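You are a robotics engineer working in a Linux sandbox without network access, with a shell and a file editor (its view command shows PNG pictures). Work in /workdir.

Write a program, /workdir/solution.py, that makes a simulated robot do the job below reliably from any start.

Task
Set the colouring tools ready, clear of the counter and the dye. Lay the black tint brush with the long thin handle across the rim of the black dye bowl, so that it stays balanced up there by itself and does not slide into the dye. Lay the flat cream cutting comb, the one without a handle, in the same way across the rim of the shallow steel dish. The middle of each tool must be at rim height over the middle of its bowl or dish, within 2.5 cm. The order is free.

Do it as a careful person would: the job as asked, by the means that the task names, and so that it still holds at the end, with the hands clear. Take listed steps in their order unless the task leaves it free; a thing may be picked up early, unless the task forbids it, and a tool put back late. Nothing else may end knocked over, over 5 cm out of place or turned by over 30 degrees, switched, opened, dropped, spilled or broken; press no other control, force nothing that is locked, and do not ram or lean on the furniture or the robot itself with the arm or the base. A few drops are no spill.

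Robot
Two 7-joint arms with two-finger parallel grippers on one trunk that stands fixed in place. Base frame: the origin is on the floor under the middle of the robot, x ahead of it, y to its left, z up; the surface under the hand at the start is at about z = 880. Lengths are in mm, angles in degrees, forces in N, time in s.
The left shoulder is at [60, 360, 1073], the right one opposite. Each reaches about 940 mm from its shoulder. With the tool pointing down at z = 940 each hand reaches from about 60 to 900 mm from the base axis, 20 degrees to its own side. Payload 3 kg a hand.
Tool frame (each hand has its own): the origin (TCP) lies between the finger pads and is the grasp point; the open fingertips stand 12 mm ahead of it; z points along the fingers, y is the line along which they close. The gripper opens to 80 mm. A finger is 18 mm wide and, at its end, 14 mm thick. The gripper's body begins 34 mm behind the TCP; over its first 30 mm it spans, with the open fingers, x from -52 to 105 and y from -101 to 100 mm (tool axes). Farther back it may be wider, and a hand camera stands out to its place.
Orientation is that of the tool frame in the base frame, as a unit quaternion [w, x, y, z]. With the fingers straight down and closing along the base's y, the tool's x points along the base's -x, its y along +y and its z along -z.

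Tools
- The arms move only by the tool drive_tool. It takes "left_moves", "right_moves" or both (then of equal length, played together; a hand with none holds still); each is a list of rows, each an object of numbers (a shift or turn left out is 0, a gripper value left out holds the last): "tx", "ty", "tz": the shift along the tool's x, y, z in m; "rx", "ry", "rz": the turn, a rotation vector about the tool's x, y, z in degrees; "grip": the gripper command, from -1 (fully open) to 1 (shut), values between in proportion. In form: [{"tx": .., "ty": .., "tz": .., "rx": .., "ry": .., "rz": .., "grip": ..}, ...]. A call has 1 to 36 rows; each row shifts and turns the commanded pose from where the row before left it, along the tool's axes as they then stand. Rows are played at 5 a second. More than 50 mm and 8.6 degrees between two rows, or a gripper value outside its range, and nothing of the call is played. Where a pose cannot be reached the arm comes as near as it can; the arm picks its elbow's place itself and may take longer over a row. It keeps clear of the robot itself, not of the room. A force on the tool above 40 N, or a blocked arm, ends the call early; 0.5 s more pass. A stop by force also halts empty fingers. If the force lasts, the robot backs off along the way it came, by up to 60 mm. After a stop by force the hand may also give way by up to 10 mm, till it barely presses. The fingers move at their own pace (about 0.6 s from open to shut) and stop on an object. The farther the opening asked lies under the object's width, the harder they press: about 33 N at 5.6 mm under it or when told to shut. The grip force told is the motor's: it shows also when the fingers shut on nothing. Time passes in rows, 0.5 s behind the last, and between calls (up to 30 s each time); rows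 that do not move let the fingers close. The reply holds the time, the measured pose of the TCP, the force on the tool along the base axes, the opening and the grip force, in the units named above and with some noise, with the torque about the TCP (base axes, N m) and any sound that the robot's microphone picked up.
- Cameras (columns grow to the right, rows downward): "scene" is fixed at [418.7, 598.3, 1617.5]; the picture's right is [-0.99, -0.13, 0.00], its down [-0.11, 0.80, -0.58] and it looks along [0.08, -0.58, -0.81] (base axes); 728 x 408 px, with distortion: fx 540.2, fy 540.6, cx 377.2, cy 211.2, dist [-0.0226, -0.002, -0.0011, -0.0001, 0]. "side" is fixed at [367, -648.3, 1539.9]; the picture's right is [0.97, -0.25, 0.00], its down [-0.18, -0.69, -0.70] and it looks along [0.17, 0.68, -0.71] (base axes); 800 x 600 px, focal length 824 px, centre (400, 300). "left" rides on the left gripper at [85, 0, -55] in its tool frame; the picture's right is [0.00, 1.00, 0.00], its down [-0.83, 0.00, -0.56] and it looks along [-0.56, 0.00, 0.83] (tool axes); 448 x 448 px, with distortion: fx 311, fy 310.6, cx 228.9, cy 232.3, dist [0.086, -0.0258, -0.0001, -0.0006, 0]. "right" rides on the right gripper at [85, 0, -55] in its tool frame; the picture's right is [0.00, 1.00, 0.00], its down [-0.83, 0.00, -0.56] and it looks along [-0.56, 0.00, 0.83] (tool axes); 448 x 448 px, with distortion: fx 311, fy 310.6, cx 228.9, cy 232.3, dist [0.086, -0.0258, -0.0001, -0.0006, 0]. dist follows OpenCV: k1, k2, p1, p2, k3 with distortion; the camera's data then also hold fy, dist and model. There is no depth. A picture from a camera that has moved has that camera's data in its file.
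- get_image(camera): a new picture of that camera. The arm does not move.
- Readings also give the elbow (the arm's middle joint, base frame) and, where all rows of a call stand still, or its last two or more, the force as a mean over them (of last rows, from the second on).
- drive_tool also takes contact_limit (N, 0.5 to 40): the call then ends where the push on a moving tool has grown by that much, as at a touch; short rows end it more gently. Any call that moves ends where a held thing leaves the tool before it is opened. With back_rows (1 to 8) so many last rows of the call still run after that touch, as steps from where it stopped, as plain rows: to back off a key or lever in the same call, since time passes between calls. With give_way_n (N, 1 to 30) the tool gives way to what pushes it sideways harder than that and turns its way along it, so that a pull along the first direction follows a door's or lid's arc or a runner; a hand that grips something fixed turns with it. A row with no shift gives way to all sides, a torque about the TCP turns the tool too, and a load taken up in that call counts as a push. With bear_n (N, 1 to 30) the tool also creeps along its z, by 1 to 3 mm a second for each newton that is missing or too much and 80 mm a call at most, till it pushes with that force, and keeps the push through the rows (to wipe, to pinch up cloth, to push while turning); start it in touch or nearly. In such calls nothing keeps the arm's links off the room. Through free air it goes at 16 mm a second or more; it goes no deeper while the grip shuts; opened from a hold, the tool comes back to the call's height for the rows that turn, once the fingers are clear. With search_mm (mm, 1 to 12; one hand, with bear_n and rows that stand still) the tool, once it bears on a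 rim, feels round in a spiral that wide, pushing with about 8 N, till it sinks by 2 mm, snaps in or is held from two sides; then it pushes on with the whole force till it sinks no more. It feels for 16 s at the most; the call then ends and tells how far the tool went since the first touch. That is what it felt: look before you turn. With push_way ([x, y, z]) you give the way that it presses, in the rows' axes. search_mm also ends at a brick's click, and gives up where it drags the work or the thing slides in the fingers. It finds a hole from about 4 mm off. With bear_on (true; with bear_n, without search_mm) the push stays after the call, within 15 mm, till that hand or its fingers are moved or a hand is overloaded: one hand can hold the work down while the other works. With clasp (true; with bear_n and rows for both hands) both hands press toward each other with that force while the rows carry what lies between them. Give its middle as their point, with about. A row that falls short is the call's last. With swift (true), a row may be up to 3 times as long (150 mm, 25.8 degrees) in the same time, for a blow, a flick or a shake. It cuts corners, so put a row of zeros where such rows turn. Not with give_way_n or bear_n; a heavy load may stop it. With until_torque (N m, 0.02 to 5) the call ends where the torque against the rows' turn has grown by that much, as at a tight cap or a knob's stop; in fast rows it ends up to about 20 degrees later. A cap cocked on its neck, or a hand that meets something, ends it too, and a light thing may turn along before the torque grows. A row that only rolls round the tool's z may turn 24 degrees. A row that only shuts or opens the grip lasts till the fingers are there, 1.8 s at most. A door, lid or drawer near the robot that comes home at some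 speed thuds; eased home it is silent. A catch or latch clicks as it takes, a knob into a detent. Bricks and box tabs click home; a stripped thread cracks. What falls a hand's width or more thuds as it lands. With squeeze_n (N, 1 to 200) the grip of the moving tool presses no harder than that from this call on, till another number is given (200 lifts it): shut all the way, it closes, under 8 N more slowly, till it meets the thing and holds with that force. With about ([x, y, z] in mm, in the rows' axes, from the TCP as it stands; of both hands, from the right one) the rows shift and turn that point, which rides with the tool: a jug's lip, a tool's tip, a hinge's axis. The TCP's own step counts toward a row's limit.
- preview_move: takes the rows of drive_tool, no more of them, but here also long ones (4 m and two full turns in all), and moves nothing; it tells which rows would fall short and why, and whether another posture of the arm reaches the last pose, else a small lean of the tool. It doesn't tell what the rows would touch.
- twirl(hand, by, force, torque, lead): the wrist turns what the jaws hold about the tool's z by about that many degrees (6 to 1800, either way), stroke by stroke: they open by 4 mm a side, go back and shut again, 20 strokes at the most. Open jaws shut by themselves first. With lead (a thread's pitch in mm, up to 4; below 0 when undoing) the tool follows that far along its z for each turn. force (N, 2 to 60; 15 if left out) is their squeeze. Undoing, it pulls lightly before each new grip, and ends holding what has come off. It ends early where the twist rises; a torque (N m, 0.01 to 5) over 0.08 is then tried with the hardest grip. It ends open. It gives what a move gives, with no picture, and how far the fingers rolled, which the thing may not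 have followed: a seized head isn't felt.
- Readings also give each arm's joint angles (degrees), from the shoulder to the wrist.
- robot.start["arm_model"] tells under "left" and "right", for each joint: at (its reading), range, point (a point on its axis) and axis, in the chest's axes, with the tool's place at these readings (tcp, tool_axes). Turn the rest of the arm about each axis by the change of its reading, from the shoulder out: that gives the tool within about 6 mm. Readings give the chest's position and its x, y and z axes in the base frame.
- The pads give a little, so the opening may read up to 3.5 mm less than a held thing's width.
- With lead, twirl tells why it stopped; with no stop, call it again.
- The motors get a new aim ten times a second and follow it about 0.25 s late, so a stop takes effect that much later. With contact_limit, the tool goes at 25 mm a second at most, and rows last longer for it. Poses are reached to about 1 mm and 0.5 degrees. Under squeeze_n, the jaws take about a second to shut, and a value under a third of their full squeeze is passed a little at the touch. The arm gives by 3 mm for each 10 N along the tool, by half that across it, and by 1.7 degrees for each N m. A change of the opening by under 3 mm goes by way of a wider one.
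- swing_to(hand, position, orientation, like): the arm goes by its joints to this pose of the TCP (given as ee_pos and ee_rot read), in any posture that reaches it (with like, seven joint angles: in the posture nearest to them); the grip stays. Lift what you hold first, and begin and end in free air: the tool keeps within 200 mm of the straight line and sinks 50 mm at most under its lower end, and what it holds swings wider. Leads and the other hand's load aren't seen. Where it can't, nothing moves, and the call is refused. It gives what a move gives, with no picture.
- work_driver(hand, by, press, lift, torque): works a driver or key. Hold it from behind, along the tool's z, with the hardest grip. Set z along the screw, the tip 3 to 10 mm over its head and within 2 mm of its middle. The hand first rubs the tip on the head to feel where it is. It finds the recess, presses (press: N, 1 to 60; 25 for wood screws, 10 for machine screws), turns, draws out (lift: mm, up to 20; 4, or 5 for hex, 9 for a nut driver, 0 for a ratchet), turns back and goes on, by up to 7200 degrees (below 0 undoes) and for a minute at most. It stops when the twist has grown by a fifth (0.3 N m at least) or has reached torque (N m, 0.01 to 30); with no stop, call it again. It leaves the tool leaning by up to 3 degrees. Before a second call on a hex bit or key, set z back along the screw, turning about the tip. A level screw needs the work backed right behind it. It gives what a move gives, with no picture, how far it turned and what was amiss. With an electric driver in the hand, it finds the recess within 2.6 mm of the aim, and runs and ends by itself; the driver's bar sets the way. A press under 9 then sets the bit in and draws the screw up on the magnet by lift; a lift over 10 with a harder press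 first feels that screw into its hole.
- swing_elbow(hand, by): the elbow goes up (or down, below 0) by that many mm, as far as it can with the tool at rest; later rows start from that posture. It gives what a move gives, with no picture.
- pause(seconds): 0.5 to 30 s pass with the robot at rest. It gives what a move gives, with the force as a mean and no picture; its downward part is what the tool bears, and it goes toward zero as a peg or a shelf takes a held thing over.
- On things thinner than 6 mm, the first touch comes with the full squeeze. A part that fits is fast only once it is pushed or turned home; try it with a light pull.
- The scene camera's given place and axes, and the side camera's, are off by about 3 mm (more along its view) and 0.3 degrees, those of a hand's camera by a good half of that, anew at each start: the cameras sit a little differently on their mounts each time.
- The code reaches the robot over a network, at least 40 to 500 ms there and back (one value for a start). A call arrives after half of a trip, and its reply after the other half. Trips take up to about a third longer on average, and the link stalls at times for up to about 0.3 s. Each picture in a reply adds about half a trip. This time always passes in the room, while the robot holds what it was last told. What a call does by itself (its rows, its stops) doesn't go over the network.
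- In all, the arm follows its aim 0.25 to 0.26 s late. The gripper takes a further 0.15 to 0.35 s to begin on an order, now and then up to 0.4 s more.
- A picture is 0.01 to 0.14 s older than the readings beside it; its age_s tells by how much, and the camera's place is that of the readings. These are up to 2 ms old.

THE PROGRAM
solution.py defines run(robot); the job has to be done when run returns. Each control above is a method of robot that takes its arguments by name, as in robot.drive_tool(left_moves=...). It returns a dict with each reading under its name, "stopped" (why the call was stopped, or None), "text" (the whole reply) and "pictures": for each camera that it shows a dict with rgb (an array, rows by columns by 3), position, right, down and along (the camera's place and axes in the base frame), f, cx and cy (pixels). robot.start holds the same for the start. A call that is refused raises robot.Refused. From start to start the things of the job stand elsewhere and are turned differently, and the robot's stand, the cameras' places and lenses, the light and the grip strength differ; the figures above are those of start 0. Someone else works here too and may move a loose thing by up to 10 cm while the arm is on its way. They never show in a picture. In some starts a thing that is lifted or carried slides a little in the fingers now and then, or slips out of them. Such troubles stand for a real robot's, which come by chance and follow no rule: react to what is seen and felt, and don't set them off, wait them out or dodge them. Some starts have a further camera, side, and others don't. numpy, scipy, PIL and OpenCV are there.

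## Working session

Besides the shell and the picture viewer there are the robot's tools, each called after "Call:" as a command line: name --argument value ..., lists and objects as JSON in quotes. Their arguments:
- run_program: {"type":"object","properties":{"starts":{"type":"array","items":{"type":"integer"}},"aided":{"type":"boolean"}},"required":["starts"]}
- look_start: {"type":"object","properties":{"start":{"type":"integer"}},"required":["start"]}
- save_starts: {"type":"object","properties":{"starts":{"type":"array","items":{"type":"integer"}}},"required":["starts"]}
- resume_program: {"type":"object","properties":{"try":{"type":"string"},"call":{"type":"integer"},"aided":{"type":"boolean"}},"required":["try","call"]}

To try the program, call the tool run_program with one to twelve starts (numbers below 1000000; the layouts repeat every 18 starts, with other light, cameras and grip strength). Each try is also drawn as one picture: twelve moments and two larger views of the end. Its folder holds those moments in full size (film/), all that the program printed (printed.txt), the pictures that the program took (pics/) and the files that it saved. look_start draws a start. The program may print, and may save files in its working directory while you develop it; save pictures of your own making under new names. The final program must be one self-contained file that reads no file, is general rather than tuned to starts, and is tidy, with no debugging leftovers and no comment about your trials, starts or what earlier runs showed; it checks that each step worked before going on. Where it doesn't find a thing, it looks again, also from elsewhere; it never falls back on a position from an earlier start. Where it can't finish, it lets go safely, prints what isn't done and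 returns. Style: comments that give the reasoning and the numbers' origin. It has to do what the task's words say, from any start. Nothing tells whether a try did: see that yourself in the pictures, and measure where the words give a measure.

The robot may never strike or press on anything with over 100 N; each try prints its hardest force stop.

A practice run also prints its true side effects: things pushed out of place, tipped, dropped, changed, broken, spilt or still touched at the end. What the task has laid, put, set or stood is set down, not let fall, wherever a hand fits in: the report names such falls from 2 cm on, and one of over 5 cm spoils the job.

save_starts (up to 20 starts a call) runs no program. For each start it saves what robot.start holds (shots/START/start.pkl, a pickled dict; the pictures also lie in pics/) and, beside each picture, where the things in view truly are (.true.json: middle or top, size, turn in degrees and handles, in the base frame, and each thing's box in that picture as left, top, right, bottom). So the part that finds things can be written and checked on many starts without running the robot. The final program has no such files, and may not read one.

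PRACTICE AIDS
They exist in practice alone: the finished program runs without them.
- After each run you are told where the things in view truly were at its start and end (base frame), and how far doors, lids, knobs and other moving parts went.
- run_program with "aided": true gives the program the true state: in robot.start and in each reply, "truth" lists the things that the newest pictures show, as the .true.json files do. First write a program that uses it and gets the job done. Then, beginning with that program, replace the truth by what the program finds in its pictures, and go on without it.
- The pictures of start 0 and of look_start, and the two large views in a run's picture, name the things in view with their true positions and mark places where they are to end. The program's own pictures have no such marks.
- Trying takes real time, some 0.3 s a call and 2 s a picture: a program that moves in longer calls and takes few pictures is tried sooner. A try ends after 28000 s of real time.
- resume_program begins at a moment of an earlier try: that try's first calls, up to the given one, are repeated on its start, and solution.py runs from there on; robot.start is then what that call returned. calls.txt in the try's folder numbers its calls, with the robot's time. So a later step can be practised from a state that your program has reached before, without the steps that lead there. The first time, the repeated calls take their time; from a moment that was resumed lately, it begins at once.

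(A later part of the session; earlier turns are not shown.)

Call:
run_program --starts '[112,113,114,115,116,117,118,119,120,121,122,123]' --aided false

```text
start 112: the program ran to its end; ended at 337 s after 188 calls; force stops 0; side effects: none; picture: runs/019_start112/film.png
truly, at the start (base frame, mm): tint brush middle [600.0, -230.0, 884.0], turned -90.0 degrees; tint bowl middle [730.0, -180.0, 908.0], turned -90.0 degrees; cutting comb middle [560.0, 241.0, 882.0], turned -78.0 degrees; coin dish middle [793.0, -20.0, 895.0], turned 83.0 degrees; pomade lid middle [779.0, 235.0, 1071.0], turned -90.0 degrees; pomade tin middle [779.0, 235.0, 1057.0], turned -90.0 degrees; tin lid middle [785.0, 244.0, 1037.0], turned -122.0 degrees; lid middle [765.0, 154.0, 1004.0], turned -124.0 degrees; alum stick middle [808.0, 288.0, 1056.0], turned -90.0 degrees; lotion bottle middle [765.0, 154.0, 944.0], turned -124.0 degrees; milk powder tin middle [785.0, 244.0, 959.0], turned -122.0 degrees; lid middle [778.0, 386.0, 1010.0], turned -119.0 degrees; orange hair clip jaw middle [589.0, 52.0, 892.0], turned to -0.0 degrees (shut 0.0, open 30.0); hair spray can button middle [882.0, 117.0, 1149.0], slid to -0.0 (shut 0.0, open 3.0); hair clip middle [590.0, 50.0, 881.0], turned -65.0 degrees; power strip switch middle [479.0, -317.0, 849.0], turned to 14.0 degrees (shut -14.0, open 14.0)
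truly, at the end (base frame, mm): tint brush middle [727.0, -180.0, 940.0], turned -90.0 degrees; tint bowl middle [730.0, -180.0, 908.0], turned -90.0 degrees; cutting comb middle [792.0, -21.0, 913.0], turned -160.0 degrees; coin dish middle [793.0, -20.0, 895.0], turned 83.0 degrees; lid middle [778.0, 386.0, 1010.0], turned -119.0 degrees; power adapter middle [458.0, -414.0, 848.0], turned -90.0 degrees; pomade lid middle [779.0, 235.0, 1071.0], turned -90.0 degrees; lamp plug middle [463.0, -468.0, 850.0], turned -90.0 degrees; power strip switch middle [479.0, -317.0, 849.0], turned to 14.0 degrees (shut -14.0, open 14.0); phone charger middle [456.0, -357.0, 838.0], turned -90.0 degrees; pomade tin middle [779.0, 235.0, 1057.0], turned -90.0 degrees; alum stick middle [808.0, 288.0, 1056.0], turned -90.0 degrees; tin lid middle [785.0, 244.0, 1037.0], turned -122.0 degrees; clipper oil bottle middle [778.0, 386.0, 949.0], turned -119.0 degrees; lid middle [765.0, 154.0, 1004.0], turned -124.0 degrees; milk powder tin middle [785.0, 244.0, 959.0], turned -122.0 degrees
truly, parts that move: orange hair clip jaw turns from 0 (shut) to 30 (open) degrees: -0 at the start, -0 to -0 on the way, -0 at the end; hair spray can button slides from 0 (shut) to 3 (open) mm: -0 at the start, -0 to -0 on the way, -0 at the end; power strip switch turns from -14 (shut) to 14 (open) degrees: 14 at the start, 14 to 14 on the way, 14 at the end; black hair clipper taper lever turns from 0 (shut) to 50 (open) degrees: -0 at the start, -0 to -0 on the way, -0 at the end; black hair clipper switch slides from 0 (shut) to 9 (open) mm: -0 at the start, -0 to -0 on the way, -0 at the end; shallow plywood drawer slides from 0 (shut) to 260 (open) mm: 0 at the start, 0 to 0 on the way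, 0 at the end
The cutting comb is not laid yet: it has been moved.

start 113: the program ran to its end; ended at 250 s after 138 calls; force stops 0; side effects: none; picture: runs/019_start113/film.png
truly, at the start (base frame, mm): tint brush middle [650.0, -230.0, 884.0], turned -90.0 degrees; tint bowl middle [780.0, -180.0, 908.0], turned -90.0 degrees; cutting comb middle [587.0, 265.0, 882.0], turned -78.0 degrees; coin dish middle [831.0, -6.0, 895.0], turned 80.0 degrees; pomade lid middle [829.0, 235.0, 1071.0], turned -90.0 degrees; pomade tin middle [829.0, 235.0, 1057.0], turned -90.0 degrees; lid middle [815.0, 154.0, 1004.0], turned -124.0 degrees; tin lid middle [835.0, 244.0, 1037.0], turned -122.0 degrees; power strip switch middle [529.0, -317.0, 849.0], turned to 14.0 degrees (shut -14.0, open 14.0); alum stick middle [858.0, 288.0, 1056.0], turned -90.0 degrees; phone charger middle [506.0, -357.0, 838.0], turned -90.0 degrees; power adapter middle [509.0, -414.0, 848.0], turned -90.0 degrees; orange hair clip jaw middle [639.0, 52.0, 892.0], turned to -0.0 degrees (shut 0.0, open 30.0); lotion bottle middle [815.0, 154.0, 944.0], turned -124.0 degrees; hair clip middle [640.0, 50.0, 881.0], turned -65.0 degrees; hair spray can button middle [932.0, 118.0, 1149.0], slid to -0.0 (shut 0.0, open 3.0)
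truly, at the end (base frame, mm): tint brush middle [781.0, -183.0, 940.0], turned -91.0 degrees; tint bowl middle [780.0, -180.0, 908.0], turned -90.0 degrees; cutting comb middle [833.0, -7.0, 913.0], turned -165.0 degrees; coin dish middle [831.0, -6.0, 895.0], turned 80.0 degrees; black hair clipper middle [650.0, 482.0, 900.0], turned -170.0 degrees; power adapter middle [509.0, -414.0, 848.0], turned -90.0 degrees; lamp plug middle [513.0, -468.0, 850.0], turned -90.0 degrees; black hair clipper taper lever middle [681.0, 464.0, 907.0], turned to -0.0 degrees (shut 0.0, open 50.0); power strip switch middle [529.0, -317.0, 849.0], turned to 14.0 degrees (shut -14.0, open 14.0); phone charger middle [506.0, -357.0, 838.0], turned -90.0 degrees; lid middle [828.0, 386.0, 1010.0], turned -119.0 degrees; pomade lid middle [829.0, 235.0, 1071.0], turned -90.0 degrees; pomade tin middle [829.0, 235.0, 1057.0], turned -90.0 degrees; alum stick middle [858.0, 288.0, 1056.0], turned -90.0 degrees; tin lid middle [835.0, 244.0, 1037.0], turned -122.0 degrees; clipper oil bottle middle [828.0, 386.0, 949.0], turned -119.0 degrees
truly, parts that move: power strip switch turns from -14 (shut) to 14 (open) degrees: 14 at the start, 14 to 14 on the way, 14 at the end; orange hair clip jaw turns from 0 (shut) to 30 (open) degrees: -0 at the start, -0 to -0 on the way, -0 at the end; hair spray can button slides from 0 (shut) to 3 (open) mm: -0 at the start, -0 to -0 on the way, -0 at the end; black hair clipper taper lever turns from 0 (shut) to 50 (open) degrees: -0 at the start, -0 to -0 on the way, -0 at the end; black hair clipper switch slides from 0 (shut) to 9 (open) mm: -0 at the start, -0 to -0 on the way, -0 at the end; shallow plywood drawer slides from 0 (shut) to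 260 (open) mm: 0 at the start, 0 to 0 on the way, 0 at the end

start 114: the program ran to its end; ended at 631 s after 407 calls; force stops 0; side effects: none; picture: runs/019_start114/film.png
truly, at the start (base frame, mm): tint brush middle [600.0, -180.0, 884.0], turned -90.0 degrees; tint bowl middle [730.0, -130.0, 908.0], turned -90.0 degrees; cutting comb middle [555.0, 274.0, 882.0], turned -78.0 degrees; coin dish middle [732.0, 71.0, 895.0], turned 39.0 degrees; orange hair clip jaw middle [589.0, 102.0, 892.0], turned to -0.0 degrees (shut 0.0, open 30.0); hair clip middle [590.0, 100.0, 881.0], turned -65.0 degrees; power strip switch middle [479.0, -267.0, 849.0], turned to 14.0 degrees (shut -14.0, open 14.0); lid middle [765.0, 204.0, 1004.0], turned -124.0 degrees; phone charger middle [456.0, -307.0, 838.0], turned -90.0 degrees; pomade lid middle [779.0, 285.0, 1071.0], turned -90.0 degrees; pomade tin middle [779.0, 285.0, 1057.0], turned -90.0 degrees; power adapter middle [459.0, -364.0, 848.0], turned -90.0 degrees; tin lid middle [785.0, 294.0, 1037.0], turned -122.0 degrees; lotion bottle middle [765.0, 204.0, 944.0], turned -124.0 degrees; lamp plug middle [463.0, -418.0, 850.0], turned -90.0 degrees; alum stick middle [808.0, 338.0, 1056.0], turned -90.0 degrees
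truly, at the end (base frame, mm): tint brush middle [728.0, -128.0, 940.0], turned -90.0 degrees; tint bowl middle [730.0, -130.0, 908.0], turned -90.0 degrees; cutting comb middle [731.0, 71.0, 913.0], turned 11.0 degrees; coin dish middle [732.0, 71.0, 895.0], turned 39.0 degrees; pomade lid middle [779.0, 285.0, 1071.0], turned -90.0 degrees; black hair clipper taper lever middle [631.0, 514.0, 907.0], turned to -0.0 degrees (shut 0.0, open 50.0); pomade tin middle [779.0, 285.0, 1057.0], turned -90.0 degrees; black hair clipper middle [600.0, 532.0, 900.0], turned -170.0 degrees; lid middle [778.0, 436.0, 1010.0], turned -119.0 degrees; lamp plug middle [463.0, -418.0, 850.0], turned -90.0 degrees; power adapter middle [459.0, -364.0, 848.0], turned -90.0 degrees; tin lid middle [785.0, 294.0, 1037.0], turned -122.0 degrees; alum stick middle [808.0, 338.0, 1056.0], turned -90.0 degrees; phone charger middle [456.0, -307.0, 838.0], turned -90.0 degrees; power strip switch middle [479.0, -267.0, 849.0], turned to 14.0 degrees (shut -14.0, open 14.0); lid middle [765.0, 204.0, 1004.0], turned -124.0 degrees
truly, parts that move: orange hair clip jaw turns from 0 (shut) to 30 (open) degrees: -0 at the start, -0 to -0 on the way, -0 at the end; power strip switch turns from -14 (shut) to 14 (open) degrees: 14 at the start, 14 to 14 on the way, 14 at the end; black hair clipper taper lever turns from 0 (shut) to 50 (open) degrees: -0 at the start, -0 to -0 on the way, -0 at the end; black hair clipper switch slides from 0 (shut) to 9 (open) mm: -0 at the start, -0 to -0 on the way, -0 at the end; hair spray can button slides from 0 (shut) to 3 (open) mm: -0 at the start, -0 to -0 on the way, -0 at the end; shallow plywood drawer slides from 0 (shut) to 260 (open) mm: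 0 at the start, 0 to 0 on the way, 0 at the end
The cutting comb is not laid yet: a finger came down on something.
The cutting comb is not laid yet: the left arm was stopped: stopped in row 9 (left hand): the held thing left the tool; the commanded pose is now the measured one.
The cutting comb is not laid yet: the left arm was stopped: stopped in row 1 (left hand): the held thing left the tool; the commanded pose is now the measured one.

start 115: the program ran to its end; ended at 450 s after 247 calls; force stops 0; side effects: none; picture: runs/019_start115/film.png
truly, at the start (base frame, mm): tint brush middle [600.0, -180.0, 884.0], turned -90.0 degrees; tint bowl middle [730.0, -130.0, 908.0], turned -90.0 degrees; cutting comb middle [634.0, 260.0, 882.0], turned -78.0 degrees; coin dish middle [816.0, 47.0, 895.0], turned 92.0 degrees; pomade lid middle [779.0, 285.0, 1071.0], turned -90.0 degrees; pomade tin middle [779.0, 285.0, 1057.0], turned -90.0 degrees; orange hair clip jaw middle [589.0, 102.0, 892.0], turned to -0.0 degrees (shut 0.0, open 30.0); lid middle [765.0, 204.0, 1004.0], turned -124.0 degrees; hair clip middle [590.0, 100.0, 881.0], turned -65.0 degrees; tin lid middle [785.0, 294.0, 1037.0], turned -122.0 degrees; alum stick middle [808.0, 338.0, 1056.0], turned -90.0 degrees; lotion bottle middle [765.0, 204.0, 944.0], turned -124.0 degrees; power strip switch middle [479.0, -267.0, 849.0], turned to 14.0 degrees (shut -14.0, open 14.0); milk powder tin middle [785.0, 294.0, 959.0], turned -122.0 degrees; lid middle [778.0, 436.0, 1010.0], turned -119.0 degrees; phone charger middle [456.0, -307.0, 838.0], turned -90.0 degrees
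truly, at the end (base frame, mm): tint brush middle [729.0, -131.0, 940.0], turned -91.0 degrees; tint bowl middle [730.0, -130.0, 908.0], turned -90.0 degrees; cutting comb middle [818.0, 46.0, 913.0], turned 21.0 degrees; coin dish middle [816.0, 47.0, 895.0], turned 92.0 degrees; pomade lid middle [779.0, 285.0, 1071.0], turned -90.0 degrees; black hair clipper taper lever middle [631.0, 514.0, 907.0], turned to -0.0 degrees (shut 0.0, open 50.0); pomade tin middle [779.0, 285.0, 1057.0], turned -90.0 degrees; lid middle [778.0, 436.0, 1010.0], turned -119.0 degrees; black hair clipper middle [600.0, 532.0, 900.0], turned -170.0 degrees; lamp plug middle [463.0, -418.0, 850.0], turned -90.0 degrees; power adapter middle [458.0, -364.0, 848.0], turned -90.0 degrees; tin lid middle [785.0, 294.0, 1037.0], turned -122.0 degrees; alum stick middle [808.0, 338.0, 1056.0], turned -90.0 degrees; phone charger middle [456.0, -307.0, 838.0], turned -90.0 degrees; power strip switch middle [479.0, -267.0, 849.0], turned to 14.0 degrees (shut -14.0, open 14.0); lid middle [765.0, 204.0, 1004.0], turned -124.0 degrees
truly, parts that move: orange hair clip jaw turns from 0 (shut) to 30 (open) degrees: -0 at the start, -0 to -0 on the way, -0 at the end; power strip switch turns from -14 (shut) to 14 (open) degrees: 14 at the start, 14 to 14 on the way, 14 at the end; black hair clipper taper lever turns from 0 (shut) to 50 (open) degrees: -0 at the start, -0 to -0 on the way, -0 at the end; black hair clipper switch slides from 0 (shut) to 9 (open) mm: -0 at the start, -0 to -0 on the way, -0 at the end; hair spray can button slides from 0 (shut) to 3 (open) mm: -0 at the start, -0 to -0 on the way, -0 at the end; shallow plywood drawer slides from 0 (shut) to 260 (open) mm: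 0 at the start, 0 to 0 on the way, 0 at the end
The cutting comb is not laid yet: the left arm was stopped: stopped in row 21 (left hand): the held thing left the tool; the commanded pose is now the measured one.

start 116: the program ran to its end; ended at 454 s after 236 calls; force stops 0; side effects: none; picture: runs/019_start116/film.png
truly, at the start (base frame, mm): tint brush middle [600.0, -230.0, 884.0], turned -90.0 degrees; tint bowl middle [730.0, -180.0, 908.0], turned -90.0 degrees; cutting comb middle [603.0, 258.0, 882.0], turned -78.0 degrees; coin dish middle [681.0, -9.0, 895.0], turned -90.0 degrees; pomade lid middle [779.0, 235.0, 1071.0], turned -90.0 degrees; pomade tin middle [779.0, 235.0, 1057.0], turned -90.0 degrees; tin lid middle [785.0, 244.0, 1037.0], turned -122.0 degrees; lid middle [765.0, 154.0, 1004.0], turned -124.0 degrees; alum stick middle [808.0, 288.0, 1056.0], turned -90.0 degrees; lotion bottle middle [765.0, 154.0, 944.0], turned -124.0 degrees; milk powder tin middle [785.0, 244.0, 959.0], turned -122.0 degrees; orange hair clip jaw middle [589.0, 52.0, 892.0], turned to -0.0 degrees (shut 0.0, open 30.0); lid middle [778.0, 386.0, 1010.0], turned -119.0 degrees; hair clip middle [590.0, 50.0, 881.0], turned -65.0 degrees; hair spray can button middle [882.0, 118.0, 1149.0], slid to -0.0 (shut 0.0, open 3.0); clipper oil bottle middle [778.0, 386.0, 949.0], turned -119.0 degrees
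truly, at the end (base frame, mm): tint brush middle [727.0, -178.0, 940.0], turned -85.0 degrees; tint bowl middle [730.0, -180.0, 908.0], turned -90.0 degrees; cutting comb middle [680.0, -11.0, 913.0], turned -145.0 degrees; coin dish middle [681.0, -9.0, 895.0], turned -90.0 degrees; black hair clipper middle [600.0, 482.0, 900.0], turned -170.0 degrees; black hair clipper taper lever middle [631.0, 464.0, 907.0], turned to -0.0 degrees (shut 0.0, open 50.0); lid middle [778.0, 386.0, 1010.0], turned -119.0 degrees; power adapter middle [459.0, -414.0, 848.0], turned -90.0 degrees; pomade lid middle [779.0, 235.0, 1071.0], turned -90.0 degrees; lamp plug middle [463.0, -468.0, 850.0], turned -90.0 degrees; power strip switch middle [479.0, -317.0, 849.0], turned to 14.0 degrees (shut -14.0, open 14.0); phone charger middle [456.0, -357.0, 838.0], turned -90.0 degrees; pomade tin middle [779.0, 235.0, 1057.0], turned -90.0 degrees; alum stick middle [808.0, 288.0, 1056.0], turned -90.0 degrees; tin lid middle [785.0, 244.0, 1037.0], turned -122.0 degrees; clipper oil bottle middle [778.0, 386.0, 949.0], turned -119.0 degrees
truly, parts that move: orange hair clip jaw turns from 0 (shut) to 30 (open) degrees: -0 at the start, -0 to -0 on the way, -0 at the end; hair spray can button slides from 0 (shut) to 3 (open) mm: -0 at the start, -0 to -0 on the way, -0 at the end; power strip switch turns from -14 (shut) to 14 (open) degrees: 14 at the start, 14 to 14 on the way, 14 at the end; black hair clipper taper lever turns from 0 (shut) to 50 (open) degrees: -0 at the start, -0 to -0 on the way, -0 at the end; black hair clipper switch slides from 0 (shut) to 9 (open) mm: -0 at the start, -0 to -0 on the way, -0 at the end; shallow plywood drawer slides from 0 (shut)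 to 260 (open) mm: 0 at the start, 0 to 0 on the way, 0 at the end
The tint brush is not laid yet: the fingers did not close on it.
The tint brush is not laid yet: the right arm fell short.

start 117: the program ran to its end; ended at 936 s after 491 calls; force stops 0; side effects: none; picture: runs/019_start117/film.png
truly, at the start (base frame, mm): tint brush middle [600.0, -180.0, 884.0], turned -90.0 degrees; tint bowl middle [730.0, -130.0, 908.0], turned -90.0 degrees; cutting comb middle [604.0, 329.0, 882.0], turned -78.0 degrees; coin dish middle [726.0, 83.0, 895.0], turned 98.0 degrees; pomade lid middle [779.0, 285.0, 1071.0], turned -90.0 degrees; pomade tin middle [779.0, 285.0, 1057.0], turned -90.0 degrees; lid middle [765.0, 204.0, 1004.0], turned -124.0 degrees; tin lid middle [785.0, 294.0, 1037.0], turned -122.0 degrees; alum stick middle [808.0, 338.0, 1056.0], turned -90.0 degrees; lotion bottle middle [765.0, 204.0, 944.0], turned -124.0 degrees; milk powder tin middle [785.0, 294.0, 959.0], turned -122.0 degrees; hair spray can button middle [882.0, 167.0, 1149.0], slid to -0.0 (shut 0.0, open 3.0); lid middle [778.0, 436.0, 1010.0], turned -119.0 degrees; orange hair clip jaw middle [589.0, 102.0, 892.0], turned to -0.0 degrees (shut 0.0, open 30.0); hair spray can middle [882.0, 167.0, 1010.0], turned -123.0 degrees; hair clip middle [590.0, 100.0, 881.0], turned -65.0 degrees
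truly, at the end (base frame, mm): tint brush middle [729.0, -130.0, 940.0], turned -90.0 degrees; tint bowl middle [730.0, -130.0, 908.0], turned -90.0 degrees; cutting comb middle [726.0, 80.0, 913.0], turned -166.0 degrees; coin dish middle [731.0, 79.0, 895.0], turned 99.0 degrees; pomade lid middle [779.0, 285.0, 1071.0], turned -90.0 degrees; black hair clipper taper lever middle [631.0, 514.0, 907.0], turned to -0.0 degrees (shut 0.0, open 50.0); lamp plug middle [463.0, -418.0, 850.0], turned -90.0 degrees; pomade tin middle [779.0, 285.0, 1057.0], turned -90.0 degrees; black hair clipper middle [600.0, 532.0, 900.0], turned -170.0 degrees; lid middle [778.0, 436.0, 1010.0], turned -119.0 degrees; black hair clipper switch middle [591.0, 584.0, 920.0], slid to -0.0 (shut 0.0, open 9.0); power adapter middle [458.0, -364.0, 848.0], turned -90.0 degrees; tin lid middle [785.0, 294.0, 1037.0], turned -122.0 degrees; alum stick middle [808.0, 338.0, 1056.0], turned -90.0 degrees; phone charger middle [456.0, -307.0, 838.0], turned -90.0 degrees; power strip switch middle [479.0, -267.0, 849.0], turned to 14.0 degrees (shut -14.0, open 14.0)
truly, parts that move: hair spray can button slides from 0 (shut) to 3 (open) mm: -0 at the start, -0 to -0 on the way, -0 at the end; orange hair clip jaw turns from 0 (shut) to 30 (open) degrees: -0 at the start, -0 to -0 on the way, -0 at the end; power strip switch turns from -14 (shut) to 14 (open) degrees: 14 at the start, 14 to 14 on the way, 14 at the end; black hair clipper taper lever turns from 0 (shut) to 50 (open) degrees: -0 at the start, -0 to -0 on the way, -0 at the end; black hair clipper switch slides from 0 (shut) to 9 (open) mm: -0 at the start, -0 to -0 on the way, -0 at the end; shallow plywood drawer slides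 from 0 (shut) to 260 (open) mm: 0 at the start, 0 to 0 on the way, 0 at the end
The cutting comb is not laid yet: a finger came down on something.
The cutting comb is not laid yet: the left arm was stopped: stopped in row 1 (left hand): the held thing left the tool; the commanded pose is now the measured one.
The cutting comb is not laid yet: the left arm was stopped: stopped in row 9 (left hand): the held thing left the tool; the commanded pose is now the measured one.
The cutting comb is not laid yet: the left arm was stopped: stopped in row 19 (left hand): the held thing left the tool; the commanded pose is now the measured one.

start 118: the program ran to its end; ended at 304 s after 145 calls; force stops 0; side effects: none; picture: runs/019_start118/film.png
truly, at the start (base frame, mm): tint brush middle [600.0, -230.0, 884.0], turned -90.0 degrees; tint bowl middle [730.0, -180.0, 908.0], turned -90.0 degrees; cutting comb middle [534.0, 197.0, 882.0], turned -78.0 degrees; coin dish middle [716.0, -29.0, 895.0], turned 170.0 degrees; power strip switch middle [479.0, -317.0, 849.0], turned to 14.0 degrees (shut -14.0, open 14.0); pomade lid middle [779.0, 235.0, 1071.0], turned -90.0 degrees; pomade tin middle [779.0, 235.0, 1057.0], turned -90.0 degrees; phone charger middle [456.0, -357.0, 838.0], turned -90.0 degrees; tin lid middle [785.0, 244.0, 1037.0], turned -122.0 degrees; lid middle [765.0, 154.0, 1004.0], turned -124.0 degrees; power adapter middle [459.0, -414.0, 848.0], turned -90.0 degrees; alum stick middle [808.0, 288.0, 1056.0], turned -90.0 degrees; orange hair clip jaw middle [589.0, 52.0, 892.0], turned to -0.0 degrees (shut 0.0, open 30.0); hair clip middle [590.0, 50.0, 881.0], turned -65.0 degrees; lamp plug middle [463.0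, -468.0, 850.0], turned -90.0 degrees; lotion bottle middle [765.0, 154.0, 944.0], turned -124.0 degrees
truly, at the end (base frame, mm): tint brush middle [730.0, -183.0, 940.0], turned -90.0 degrees; tint bowl middle [730.0, -180.0, 908.0], turned -90.0 degrees; cutting comb middle [718.0, -31.0, 913.0], turned -35.0 degrees; coin dish middle [716.0, -29.0, 895.0], turned 170.0 degrees; black hair clipper middle [600.0, 482.0, 900.0], turned -170.0 degrees; black hair clipper taper lever middle [631.0, 464.0, 907.0], turned to -0.0 degrees (shut 0.0, open 50.0); lid middle [778.0, 386.0, 1010.0], turned -119.0 degrees; power adapter middle [459.0, -414.0, 848.0], turned -90.0 degrees; lamp plug middle [463.0, -468.0, 850.0], turned -90.0 degrees; pomade lid middle [779.0, 235.0, 1071.0], turned -90.0 degrees; power strip switch middle [479.0, -317.0, 849.0], turned to 14.0 degrees (shut -14.0, open 14.0); phone charger middle [456.0, -357.0, 838.0], turned -90.0 degrees; pomade tin middle [779.0, 235.0, 1057.0], turned -90.0 degrees; alum stick middle [808.0, 288.0, 1056.0], turned -90.0 degrees; tin lid middle [785.0, 244.0, 1037.0], turned -122.0 degrees; clipper oil bottle middle [778.0, 386.0, 949.0], turned -119.0 degrees
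truly, parts that move: power strip switch turns from -14 (shut) to 14 (open) degrees: 14 at the start, 14 to 14 on the way, 14 at the end; orange hair clip jaw turns from 0 (shut) to 30 (open) degrees: -0 at the start, -0 to -0 on the way, -0 at the end; black hair clipper taper lever turns from 0 (shut) to 50 (open) degrees: -0 at the start, -0 to -0 on the way, -0 at the end; black hair clipper switch slides from 0 (shut) to 9 (open) mm: -0 at the start, -0 to -0 on the way, -0 at the end; hair spray can button slides from 0 (shut) to 3 (open) mm: -0 at the start, -0 to -0 on the way, -0 at the end; shallow plywood drawer slides from 0 (shut) to 260 (open) mm: 0 at the start, 0 to 0 on the way, 0 at the end

start 119: the program ran to its end; ended at 288 s after 141 calls; force stops 0; side effects: none; picture: runs/019_start119/film.png
truly, at the start (base frame, mm): tint brush middle [600.0, -230.0, 884.0], turned -90.0 degrees; tint bowl middle [730.0, -180.0, 908.0], turned -90.0 degrees; cutting comb middle [566.0, 276.0, 882.0], turned -78.0 degrees; coin dish middle [802.0, -20.0, 895.0], turned 121.0 degrees; pomade lid middle [779.0, 235.0, 1071.0], turned -90.0 degrees; pomade tin middle [779.0, 235.0, 1057.0], turned -90.0 degrees; lid middle [765.0, 154.0, 1004.0], turned -124.0 degrees; orange hair clip jaw middle [589.0, 52.0, 892.0], turned to -0.0 degrees (shut 0.0, open 30.0); tin lid middle [785.0, 244.0, 1037.0], turned -122.0 degrees; hair clip middle [590.0, 50.0, 881.0], turned -65.0 degrees; power strip switch middle [479.0, -317.0, 849.0], turned to 14.0 degrees (shut -14.0, open 14.0); alum stick middle [808.0, 288.0, 1056.0], turned -90.0 degrees; lotion bottle middle [765.0, 154.0, 944.0], turned -124.0 degrees; milk powder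 tin middle [785.0, 244.0, 959.0], turned -122.0 degrees; phone charger middle [456.0, -357.0, 838.0], turned -90.0 degrees; lid middle [778.0, 386.0, 1010.0], turned -119.0 degrees
truly, at the end (base frame, mm): tint brush middle [728.0, -179.0, 940.0], turned -90.0 degrees; tint bowl middle [730.0, -180.0, 908.0], turned -90.0 degrees; cutting comb middle [799.0, -20.0, 913.0], turned -150.0 degrees; coin dish middle [802.0, -20.0, 895.0], turned 121.0 degrees; black hair clipper middle [600.0, 482.0, 900.0], turned -170.0 degrees; black hair clipper taper lever middle [631.0, 464.0, 907.0], turned to -0.0 degrees (shut 0.0, open 50.0); lid middle [778.0, 386.0, 1010.0], turned -119.0 degrees; power adapter middle [458.0, -414.0, 848.0], turned -90.0 degrees; lamp plug middle [463.0, -468.0, 850.0], turned -90.0 degrees; pomade lid middle [779.0, 235.0, 1071.0], turned -90.0 degrees; power strip switch middle [479.0, -317.0, 849.0], turned to 14.0 degrees (shut -14.0, open 14.0); phone charger middle [456.0, -357.0, 838.0], turned -90.0 degrees; pomade tin middle [779.0, 235.0, 1057.0], turned -90.0 degrees; alum stick middle [808.0, 288.0, 1056.0], turned -90.0 degrees; tin lid middle [785.0, 244.0, 1037.0], turned -122.0 degrees; clipper oil bottle middle [778.0, 386.0, 949.0], turned -119.0 degrees
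truly, parts that move: orange hair clip jaw turns from 0 (shut) to 30 (open) degrees: -0 at the start, -0 to -0 on the way, -0 at the end; power strip switch turns from -14 (shut) to 14 (open) degrees: 14 at the start, 14 to 14 on the way, 14 at the end; hair spray can button slides from 0 (shut) to 3 (open) mm: -0 at the start, -0 to -0 on the way, -0 at the end; black hair clipper taper lever turns from 0 (shut) to 50 (open) degrees: -0 at the start, -0 to -0 on the way, -0 at the end; black hair clipper switch slides from 0 (shut) to 9 (open) mm: -0 at the start, -0 to -0 on the way, -0 at the end; shallow plywood drawer slides from 0 (shut) to 260 (open) mm: 0 at the start, 0 to 0 on the way, 0 at the end

start 120: the program ran to its end; ended at 258 s after 137 calls; force stops 0; side effects: none; picture: runs/019_start120/film.png
truly, at the start (base frame, mm): tint brush middle [600.0, -280.0, 884.0], turned -90.0 degrees; tint bowl middle [730.0, -230.0, 908.0], turned -90.0 degrees; cutting comb middle [604.0, 164.0, 882.0], turned -78.0 degrees; coin dish middle [733.0, -48.0, 895.0], turned 56.0 degrees; pomade lid middle [779.0, 185.0, 1071.0], turned -90.0 degrees; lid middle [765.0, 104.0, 1004.0], turned -124.0 degrees; pomade tin middle [779.0, 185.0, 1057.0], turned -90.0 degrees; tin lid middle [785.0, 194.0, 1037.0], turned -122.0 degrees; lotion bottle middle [765.0, 104.0, 944.0], turned -124.0 degrees; alum stick middle [808.0, 238.0, 1056.0], turned -90.0 degrees; orange hair clip jaw middle [589.0, 2.0, 892.0], turned to -0.0 degrees (shut 0.0, open 30.0); hair clip middle [590.0, 0.0, 881.0], turned -65.0 degrees; milk powder tin middle [785.0, 194.0, 959.0], turned -122.0 degrees; power strip switch middle [479.0, -367.0, 849.0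], turned to 14.0 degrees (shut -14.0, open 14.0); hair spray can button middle [882.0, 67.0, 1149.0], slid to -0.0 (shut 0.0, open 3.0); lid middle [778.0, 336.0, 1010.0], turned -119.0 degrees
truly, at the end (base frame, mm): tint brush middle [729.0, -223.0, 940.0], turned -90.0 degrees; tint bowl middle [730.0, -230.0, 908.0], turned -90.0 degrees; cutting comb middle [730.0, -51.0, 913.0], turned -20.0 degrees; coin dish middle [733.0, -48.0, 895.0], turned 56.0 degrees; black hair clipper middle [600.0, 432.0, 900.0], turned -170.0 degrees; black hair clipper taper lever middle [631.0, 414.0, 907.0], turned to -0.0 degrees (shut 0.0, open 50.0); power strip switch middle [479.0, -367.0, 849.0], turned to 14.0 degrees (shut -14.0, open 14.0); lid middle [778.0, 336.0, 1010.0], turned -119.0 degrees; power adapter middle [458.0, -464.0, 848.0], turned -90.0 degrees; phone charger middle [456.0, -407.0, 838.0], turned -90.0 degrees; lamp plug middle [463.0, -518.0, 850.0], turned -90.0 degrees; pomade lid middle [779.0, 185.0, 1071.0], turned -90.0 degrees; alum stick middle [808.0, 238.0, 1056.0], turned -90.0 degrees; pomade tin middle [779.0, 185.0, 1057.0], turned -90.0 degrees; tin lid middle [785.0, 194.0, 1037.0], turned -122.0 degrees; clipper oil bottle middle [778.0, 336.0, 949.0], turned -119.0 degrees
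truly, parts that move: orange hair clip jaw turns from 0 (shut) to 30 (open) degrees: -0 at the start, -0 to -0 on the way, -0 at the end; power strip switch turns from -14 (shut) to 14 (open) degrees: 14 at the start, 14 to 14 on the way, 14 at the end; hair spray can button slides from 0 (shut) to 3 (open) mm: -0 at the start, -0 to -0 on the way, -0 at the end; black hair clipper taper lever turns from 0 (shut) to 50 (open) degrees: -0 at the start, -0 to -0 on the way, -0 at the end; black hair clipper switch slides from 0 (shut) to 9 (open) mm: -0 at the start, -0 to -0 on the way, -0 at the end; shallow plywood drawer slides from 0 (shut) to 260 (open) mm: 0 at the start, 0 to 0 on the way, 0 at the end

start 121: the program ran to its end; ended at 259 s after 146 calls; force stops 0; side effects: none; picture: runs/019_start121/film.png
truly, at the start (base frame, mm): tint brush middle [550.0, -280.0, 884.0], turned -90.0 degrees; tint bowl middle [680.0, -230.0, 908.0], turned -90.0 degrees; cutting comb middle [593.0, 195.0, 882.0], turned -78.0 degrees; coin dish middle [644.0, -19.0, 895.0], turned 87.0 degrees; pomade lid middle [729.0, 185.0, 1071.0], turned -90.0 degrees; pomade tin middle [729.0, 185.0, 1057.0], turned -90.0 degrees; lid middle [715.0, 104.0, 1004.0], turned -124.0 degrees; tin lid middle [735.0, 194.0, 1037.0], turned -122.0 degrees; orange hair clip jaw middle [539.0, 2.0, 892.0], turned to -0.0 degrees (shut 0.0, open 30.0); alum stick middle [758.0, 238.0, 1056.0], turned -90.0 degrees; lotion bottle middle [715.0, 104.0, 944.0], turned -124.0 degrees; hair clip middle [540.0, 0.0, 881.0], turned -65.0 degrees; milk powder tin middle [735.0, 194.0, 959.0], turned -122.0 degrees; hair spray can button middle [832.0, 67.0, 1149.0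], slid to -0.0 (shut 0.0, open 3.0); lid middle [728.0, 336.0, 1010.0], turned -119.0 degrees; power strip switch middle [429.0, -367.0, 849.0], turned to 14.0 degrees (shut -14.0, open 14.0)
truly, at the end (base frame, mm): tint brush middle [677.0, -229.0, 940.0], turned -90.0 degrees; tint bowl middle [680.0, -230.0, 908.0], turned -90.0 degrees; cutting comb middle [643.0, -27.0, 913.0], turned 106.0 degrees; coin dish middle [644.0, -19.0, 895.0], turned 87.0 degrees; black hair clipper middle [550.0, 432.0, 900.0], turned -170.0 degrees; black hair clipper taper lever middle [581.0, 414.0, 907.0], turned to -0.0 degrees (shut 0.0, open 50.0); lid middle [728.0, 336.0, 1010.0], turned -119.0 degrees; pomade lid middle [729.0, 185.0, 1071.0], turned -90.0 degrees; alum stick middle [758.0, 238.0, 1056.0], turned -90.0 degrees; pomade tin middle [729.0, 185.0, 1057.0], turned -90.0 degrees; power strip switch middle [429.0, -367.0, 849.0], turned to 14.0 degrees (shut -14.0, open 14.0); tin lid middle [735.0, 194.0, 1037.0], turned -122.0 degrees; clipper oil bottle middle [728.0, 336.0, 949.0], turned -119.0 degrees; power adapter middle [408.0, -464.0, 848.0], turned -90.0 degrees; phone charger middle [406.0, -407.0, 838.0], turned -90.0 degrees; lamp plug middle [413.0, -518.0, 850.0], turned -90.0 degrees
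truly, parts that move: orange hair clip jaw turns from 0 (shut) to 30 (open) degrees: -0 at the start, -0 to -0 on the way, -0 at the end; hair spray can button slides from 0 (shut) to 3 (open) mm: -0 at the start, -0 to -0 on the way, -0 at the end; power strip switch turns from -14 (shut) to 14 (open) degrees: 14 at the start, 14 to 14 on the way, 14 at the end; black hair clipper taper lever turns from 0 (shut) to 50 (open) degrees: -0 at the start, -0 to -0 on the way, -0 at the end; black hair clipper switch slides from 0 (shut) to 9 (open) mm: -0 at the start, -0 to -0 on the way, -0 at the end; shallow plywood drawer slides from 0 (shut) to 260 (open) mm: 0 at the start, 0 to 0 on the way, 0 at the end

start 122: the program ran to its end; ended at 347 s after 184 calls; force stops 0; side effects: none; picture: runs/019_start122/film.png
truly, at the start (base frame, mm): tint brush middle [650.0, -180.0, 884.0], turned -90.0 degrees; tint bowl middle [780.0, -130.0, 908.0], turned -90.0 degrees; cutting comb middle [620.0, 326.0, 882.0], turned -78.0 degrees; coin dish middle [775.0, 87.0, 895.0], turned 164.0 degrees; orange hair clip jaw middle [639.0, 102.0, 892.0], turned to -0.0 degrees (shut 0.0, open 30.0); hair clip middle [640.0, 100.0, 881.0], turned -65.0 degrees; power strip switch middle [529.0, -267.0, 849.0], turned to 14.0 degrees (shut -14.0, open 14.0); phone charger middle [506.0, -307.0, 838.0], turned -90.0 degrees; power adapter middle [508.0, -364.0, 848.0], turned -90.0 degrees; pomade lid middle [829.0, 285.0, 1071.0], turned -90.0 degrees; lid middle [815.0, 204.0, 1004.0], turned -124.0 degrees; pomade tin middle [829.0, 285.0, 1057.0], turned -90.0 degrees; tin lid middle [835.0, 294.0, 1037.0], turned -122.0 degrees; lamp plug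 middle [513.0, -418.0, 850.0], turned -90.0 degrees; lotion bottle middle [815.0, 204.0, 944.0], turned -124.0 degrees; black hair clipper taper lever middle [681.0, 514.0, 907.0], turned to -0.0 degrees (shut 0.0, open 50.0)
truly, at the end (base frame, mm): tint brush middle [777.0, -128.0, 940.0], turned -91.0 degrees; tint bowl middle [780.0, -130.0, 908.0], turned -90.0 degrees; cutting comb middle [773.0, 86.0, 913.0], turned 15.0 degrees; coin dish middle [775.0, 87.0, 895.0], turned 164.0 degrees; lamp plug middle [513.0, -418.0, 850.0], turned -90.0 degrees; power adapter middle [508.0, -364.0, 848.0], turned -90.0 degrees; black hair clipper middle [650.0, 532.0, 900.0], turned -170.0 degrees; black hair clipper switch middle [641.0, 584.0, 920.0], slid to -0.0 (shut 0.0, open 9.0); black hair clipper taper lever middle [681.0, 514.0, 907.0], turned to -0.0 degrees (shut 0.0, open 50.0); phone charger middle [506.0, -307.0, 838.0], turned -90.0 degrees; power strip switch middle [529.0, -267.0, 849.0], turned to 14.0 degrees (shut -14.0, open 14.0); pomade lid middle [829.0, 285.0, 1071.0], turned -90.0 degrees; pomade tin middle [829.0, 285.0, 1057.0], turned -90.0 degrees; lid middle [828.0, 436.0, 1010.0], turned -119.0 degrees; tin lid middle [835.0, 294.0, 1037.0], turned -122.0 degrees; alum stick middle [858.0, 338.0, 1056.0], turned -90.0 degrees
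truly, parts that move: orange hair clip jaw turns from 0 (shut) to 30 (open) degrees: -0 at the start, -0 to -0 on the way, -0 at the end; power strip switch turns from -14 (shut) to 14 (open) degrees: 14 at the start, 14 to 14 on the way, 14 at the end; black hair clipper taper lever turns from 0 (shut) to 50 (open) degrees: -0 at the start, -0 to -0 on the way, -0 at the end; black hair clipper switch slides from 0 (shut) to 9 (open) mm: -0 at the start, -0 to -0 on the way, -0 at the end; hair spray can button slides from 0 (shut) to 3 (open) mm: -0 at the start, -0 to -0 on the way, -0 at the end; shallow plywood drawer slides from 0 (shut) to 260 (open) mm: 0 at the start, 0 to 0 on the way, 0 at the end
The cutting comb is not laid yet: it has been moved.

start 123: the program ran to its end; ended at 287 s after 138 calls; force stops 0; side effects: none; picture: runs/019_start123/film.png
truly, at the start (base frame, mm): tint brush middle [600.0, -230.0, 884.0], turned -90.0 degrees; tint bowl middle [730.0, -180.0, 908.0], turned -90.0 degrees; cutting comb middle [624.0, 261.0, 882.0], turned -78.0 degrees; coin dish middle [677.0, 38.0, 895.0], turned -92.0 degrees; pomade lid middle [779.0, 235.0, 1071.0], turned -90.0 degrees; pomade tin middle [779.0, 235.0, 1057.0], turned -90.0 degrees; lid middle [765.0, 154.0, 1004.0], turned -124.0 degrees; tin lid middle [785.0, 244.0, 1037.0], turned -122.0 degrees; power strip switch middle [479.0, -317.0, 849.0], turned to 14.0 degrees (shut -14.0, open 14.0); orange hair clip jaw middle [589.0, 52.0, 892.0], turned to -0.0 degrees (shut 0.0, open 30.0); hair clip middle [590.0, 50.0, 881.0], turned -65.0 degrees; alum stick middle [808.0, 288.0, 1056.0], turned -90.0 degrees; phone charger middle [456.0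, -357.0, 838.0], turned -90.0 degrees; lotion bottle middle [765.0, 154.0, 944.0], turned -124.0 degrees; power adapter middle [458.0, -414.0, 848.0], turned -90.0 degrees; milk powder tin middle [785.0, 244.0, 959.0], turned -122.0 degrees
truly, at the end (base frame, mm): tint brush middle [731.0, -179.0, 940.0], turned -91.0 degrees; tint bowl middle [730.0, -180.0, 908.0], turned -90.0 degrees; cutting comb middle [678.0, 35.0, 913.0], turned 90.0 degrees; coin dish middle [677.0, 38.0, 895.0], turned -92.0 degrees; black hair clipper middle [600.0, 482.0, 900.0], turned -170.0 degrees; black hair clipper taper lever middle [631.0, 464.0, 907.0], turned to -0.0 degrees (shut 0.0, open 50.0); lid middle [778.0, 386.0, 1010.0], turned -119.0 degrees; power adapter middle [458.0, -414.0, 848.0], turned -90.0 degrees; lamp plug middle [463.0, -468.0, 850.0], turned -90.0 degrees; pomade lid middle [779.0, 235.0, 1071.0], turned -90.0 degrees; power strip switch middle [479.0, -317.0, 849.0], turned to 14.0 degrees (shut -14.0, open 14.0); phone charger middle [456.0, -357.0, 838.0], turned -90.0 degrees; pomade tin middle [779.0, 235.0, 1057.0], turned -90.0 degrees; alum stick middle [808.0, 288.0, 1056.0], turned -90.0 degrees; tin lid middle [785.0, 244.0, 1037.0], turned -122.0 degrees; clipper oil bottle middle [778.0, 386.0, 949.0], turned -119.0 degrees
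truly, parts that move: power strip switch turns from -14 (shut) to 14 (open) degrees: 14 at the start, 14 to 14 on the way, 14 at the end; orange hair clip jaw turns from 0 (shut) to 30 (open) degrees: -0 at the start, -0 to -0 on the way, -0 at the end; hair spray can button slides from 0 (shut) to 3 (open) mm: -0 at the start, -0 to -0 on the way, -0 at the end; black hair clipper taper lever turns from 0 (shut) to 50 (open) degrees: -0 at the start, -0 to -0 on the way, -0 at the end; black hair clipper switch slides from 0 (shut) to 9 (open) mm: -0 at the start, -0 to -0 on the way, -0 at the end; shallow plywood drawer slides from 0 (shut) to 260 (open) mm: 0 at the start, 0 to 0 on the way, 0 at the end
```

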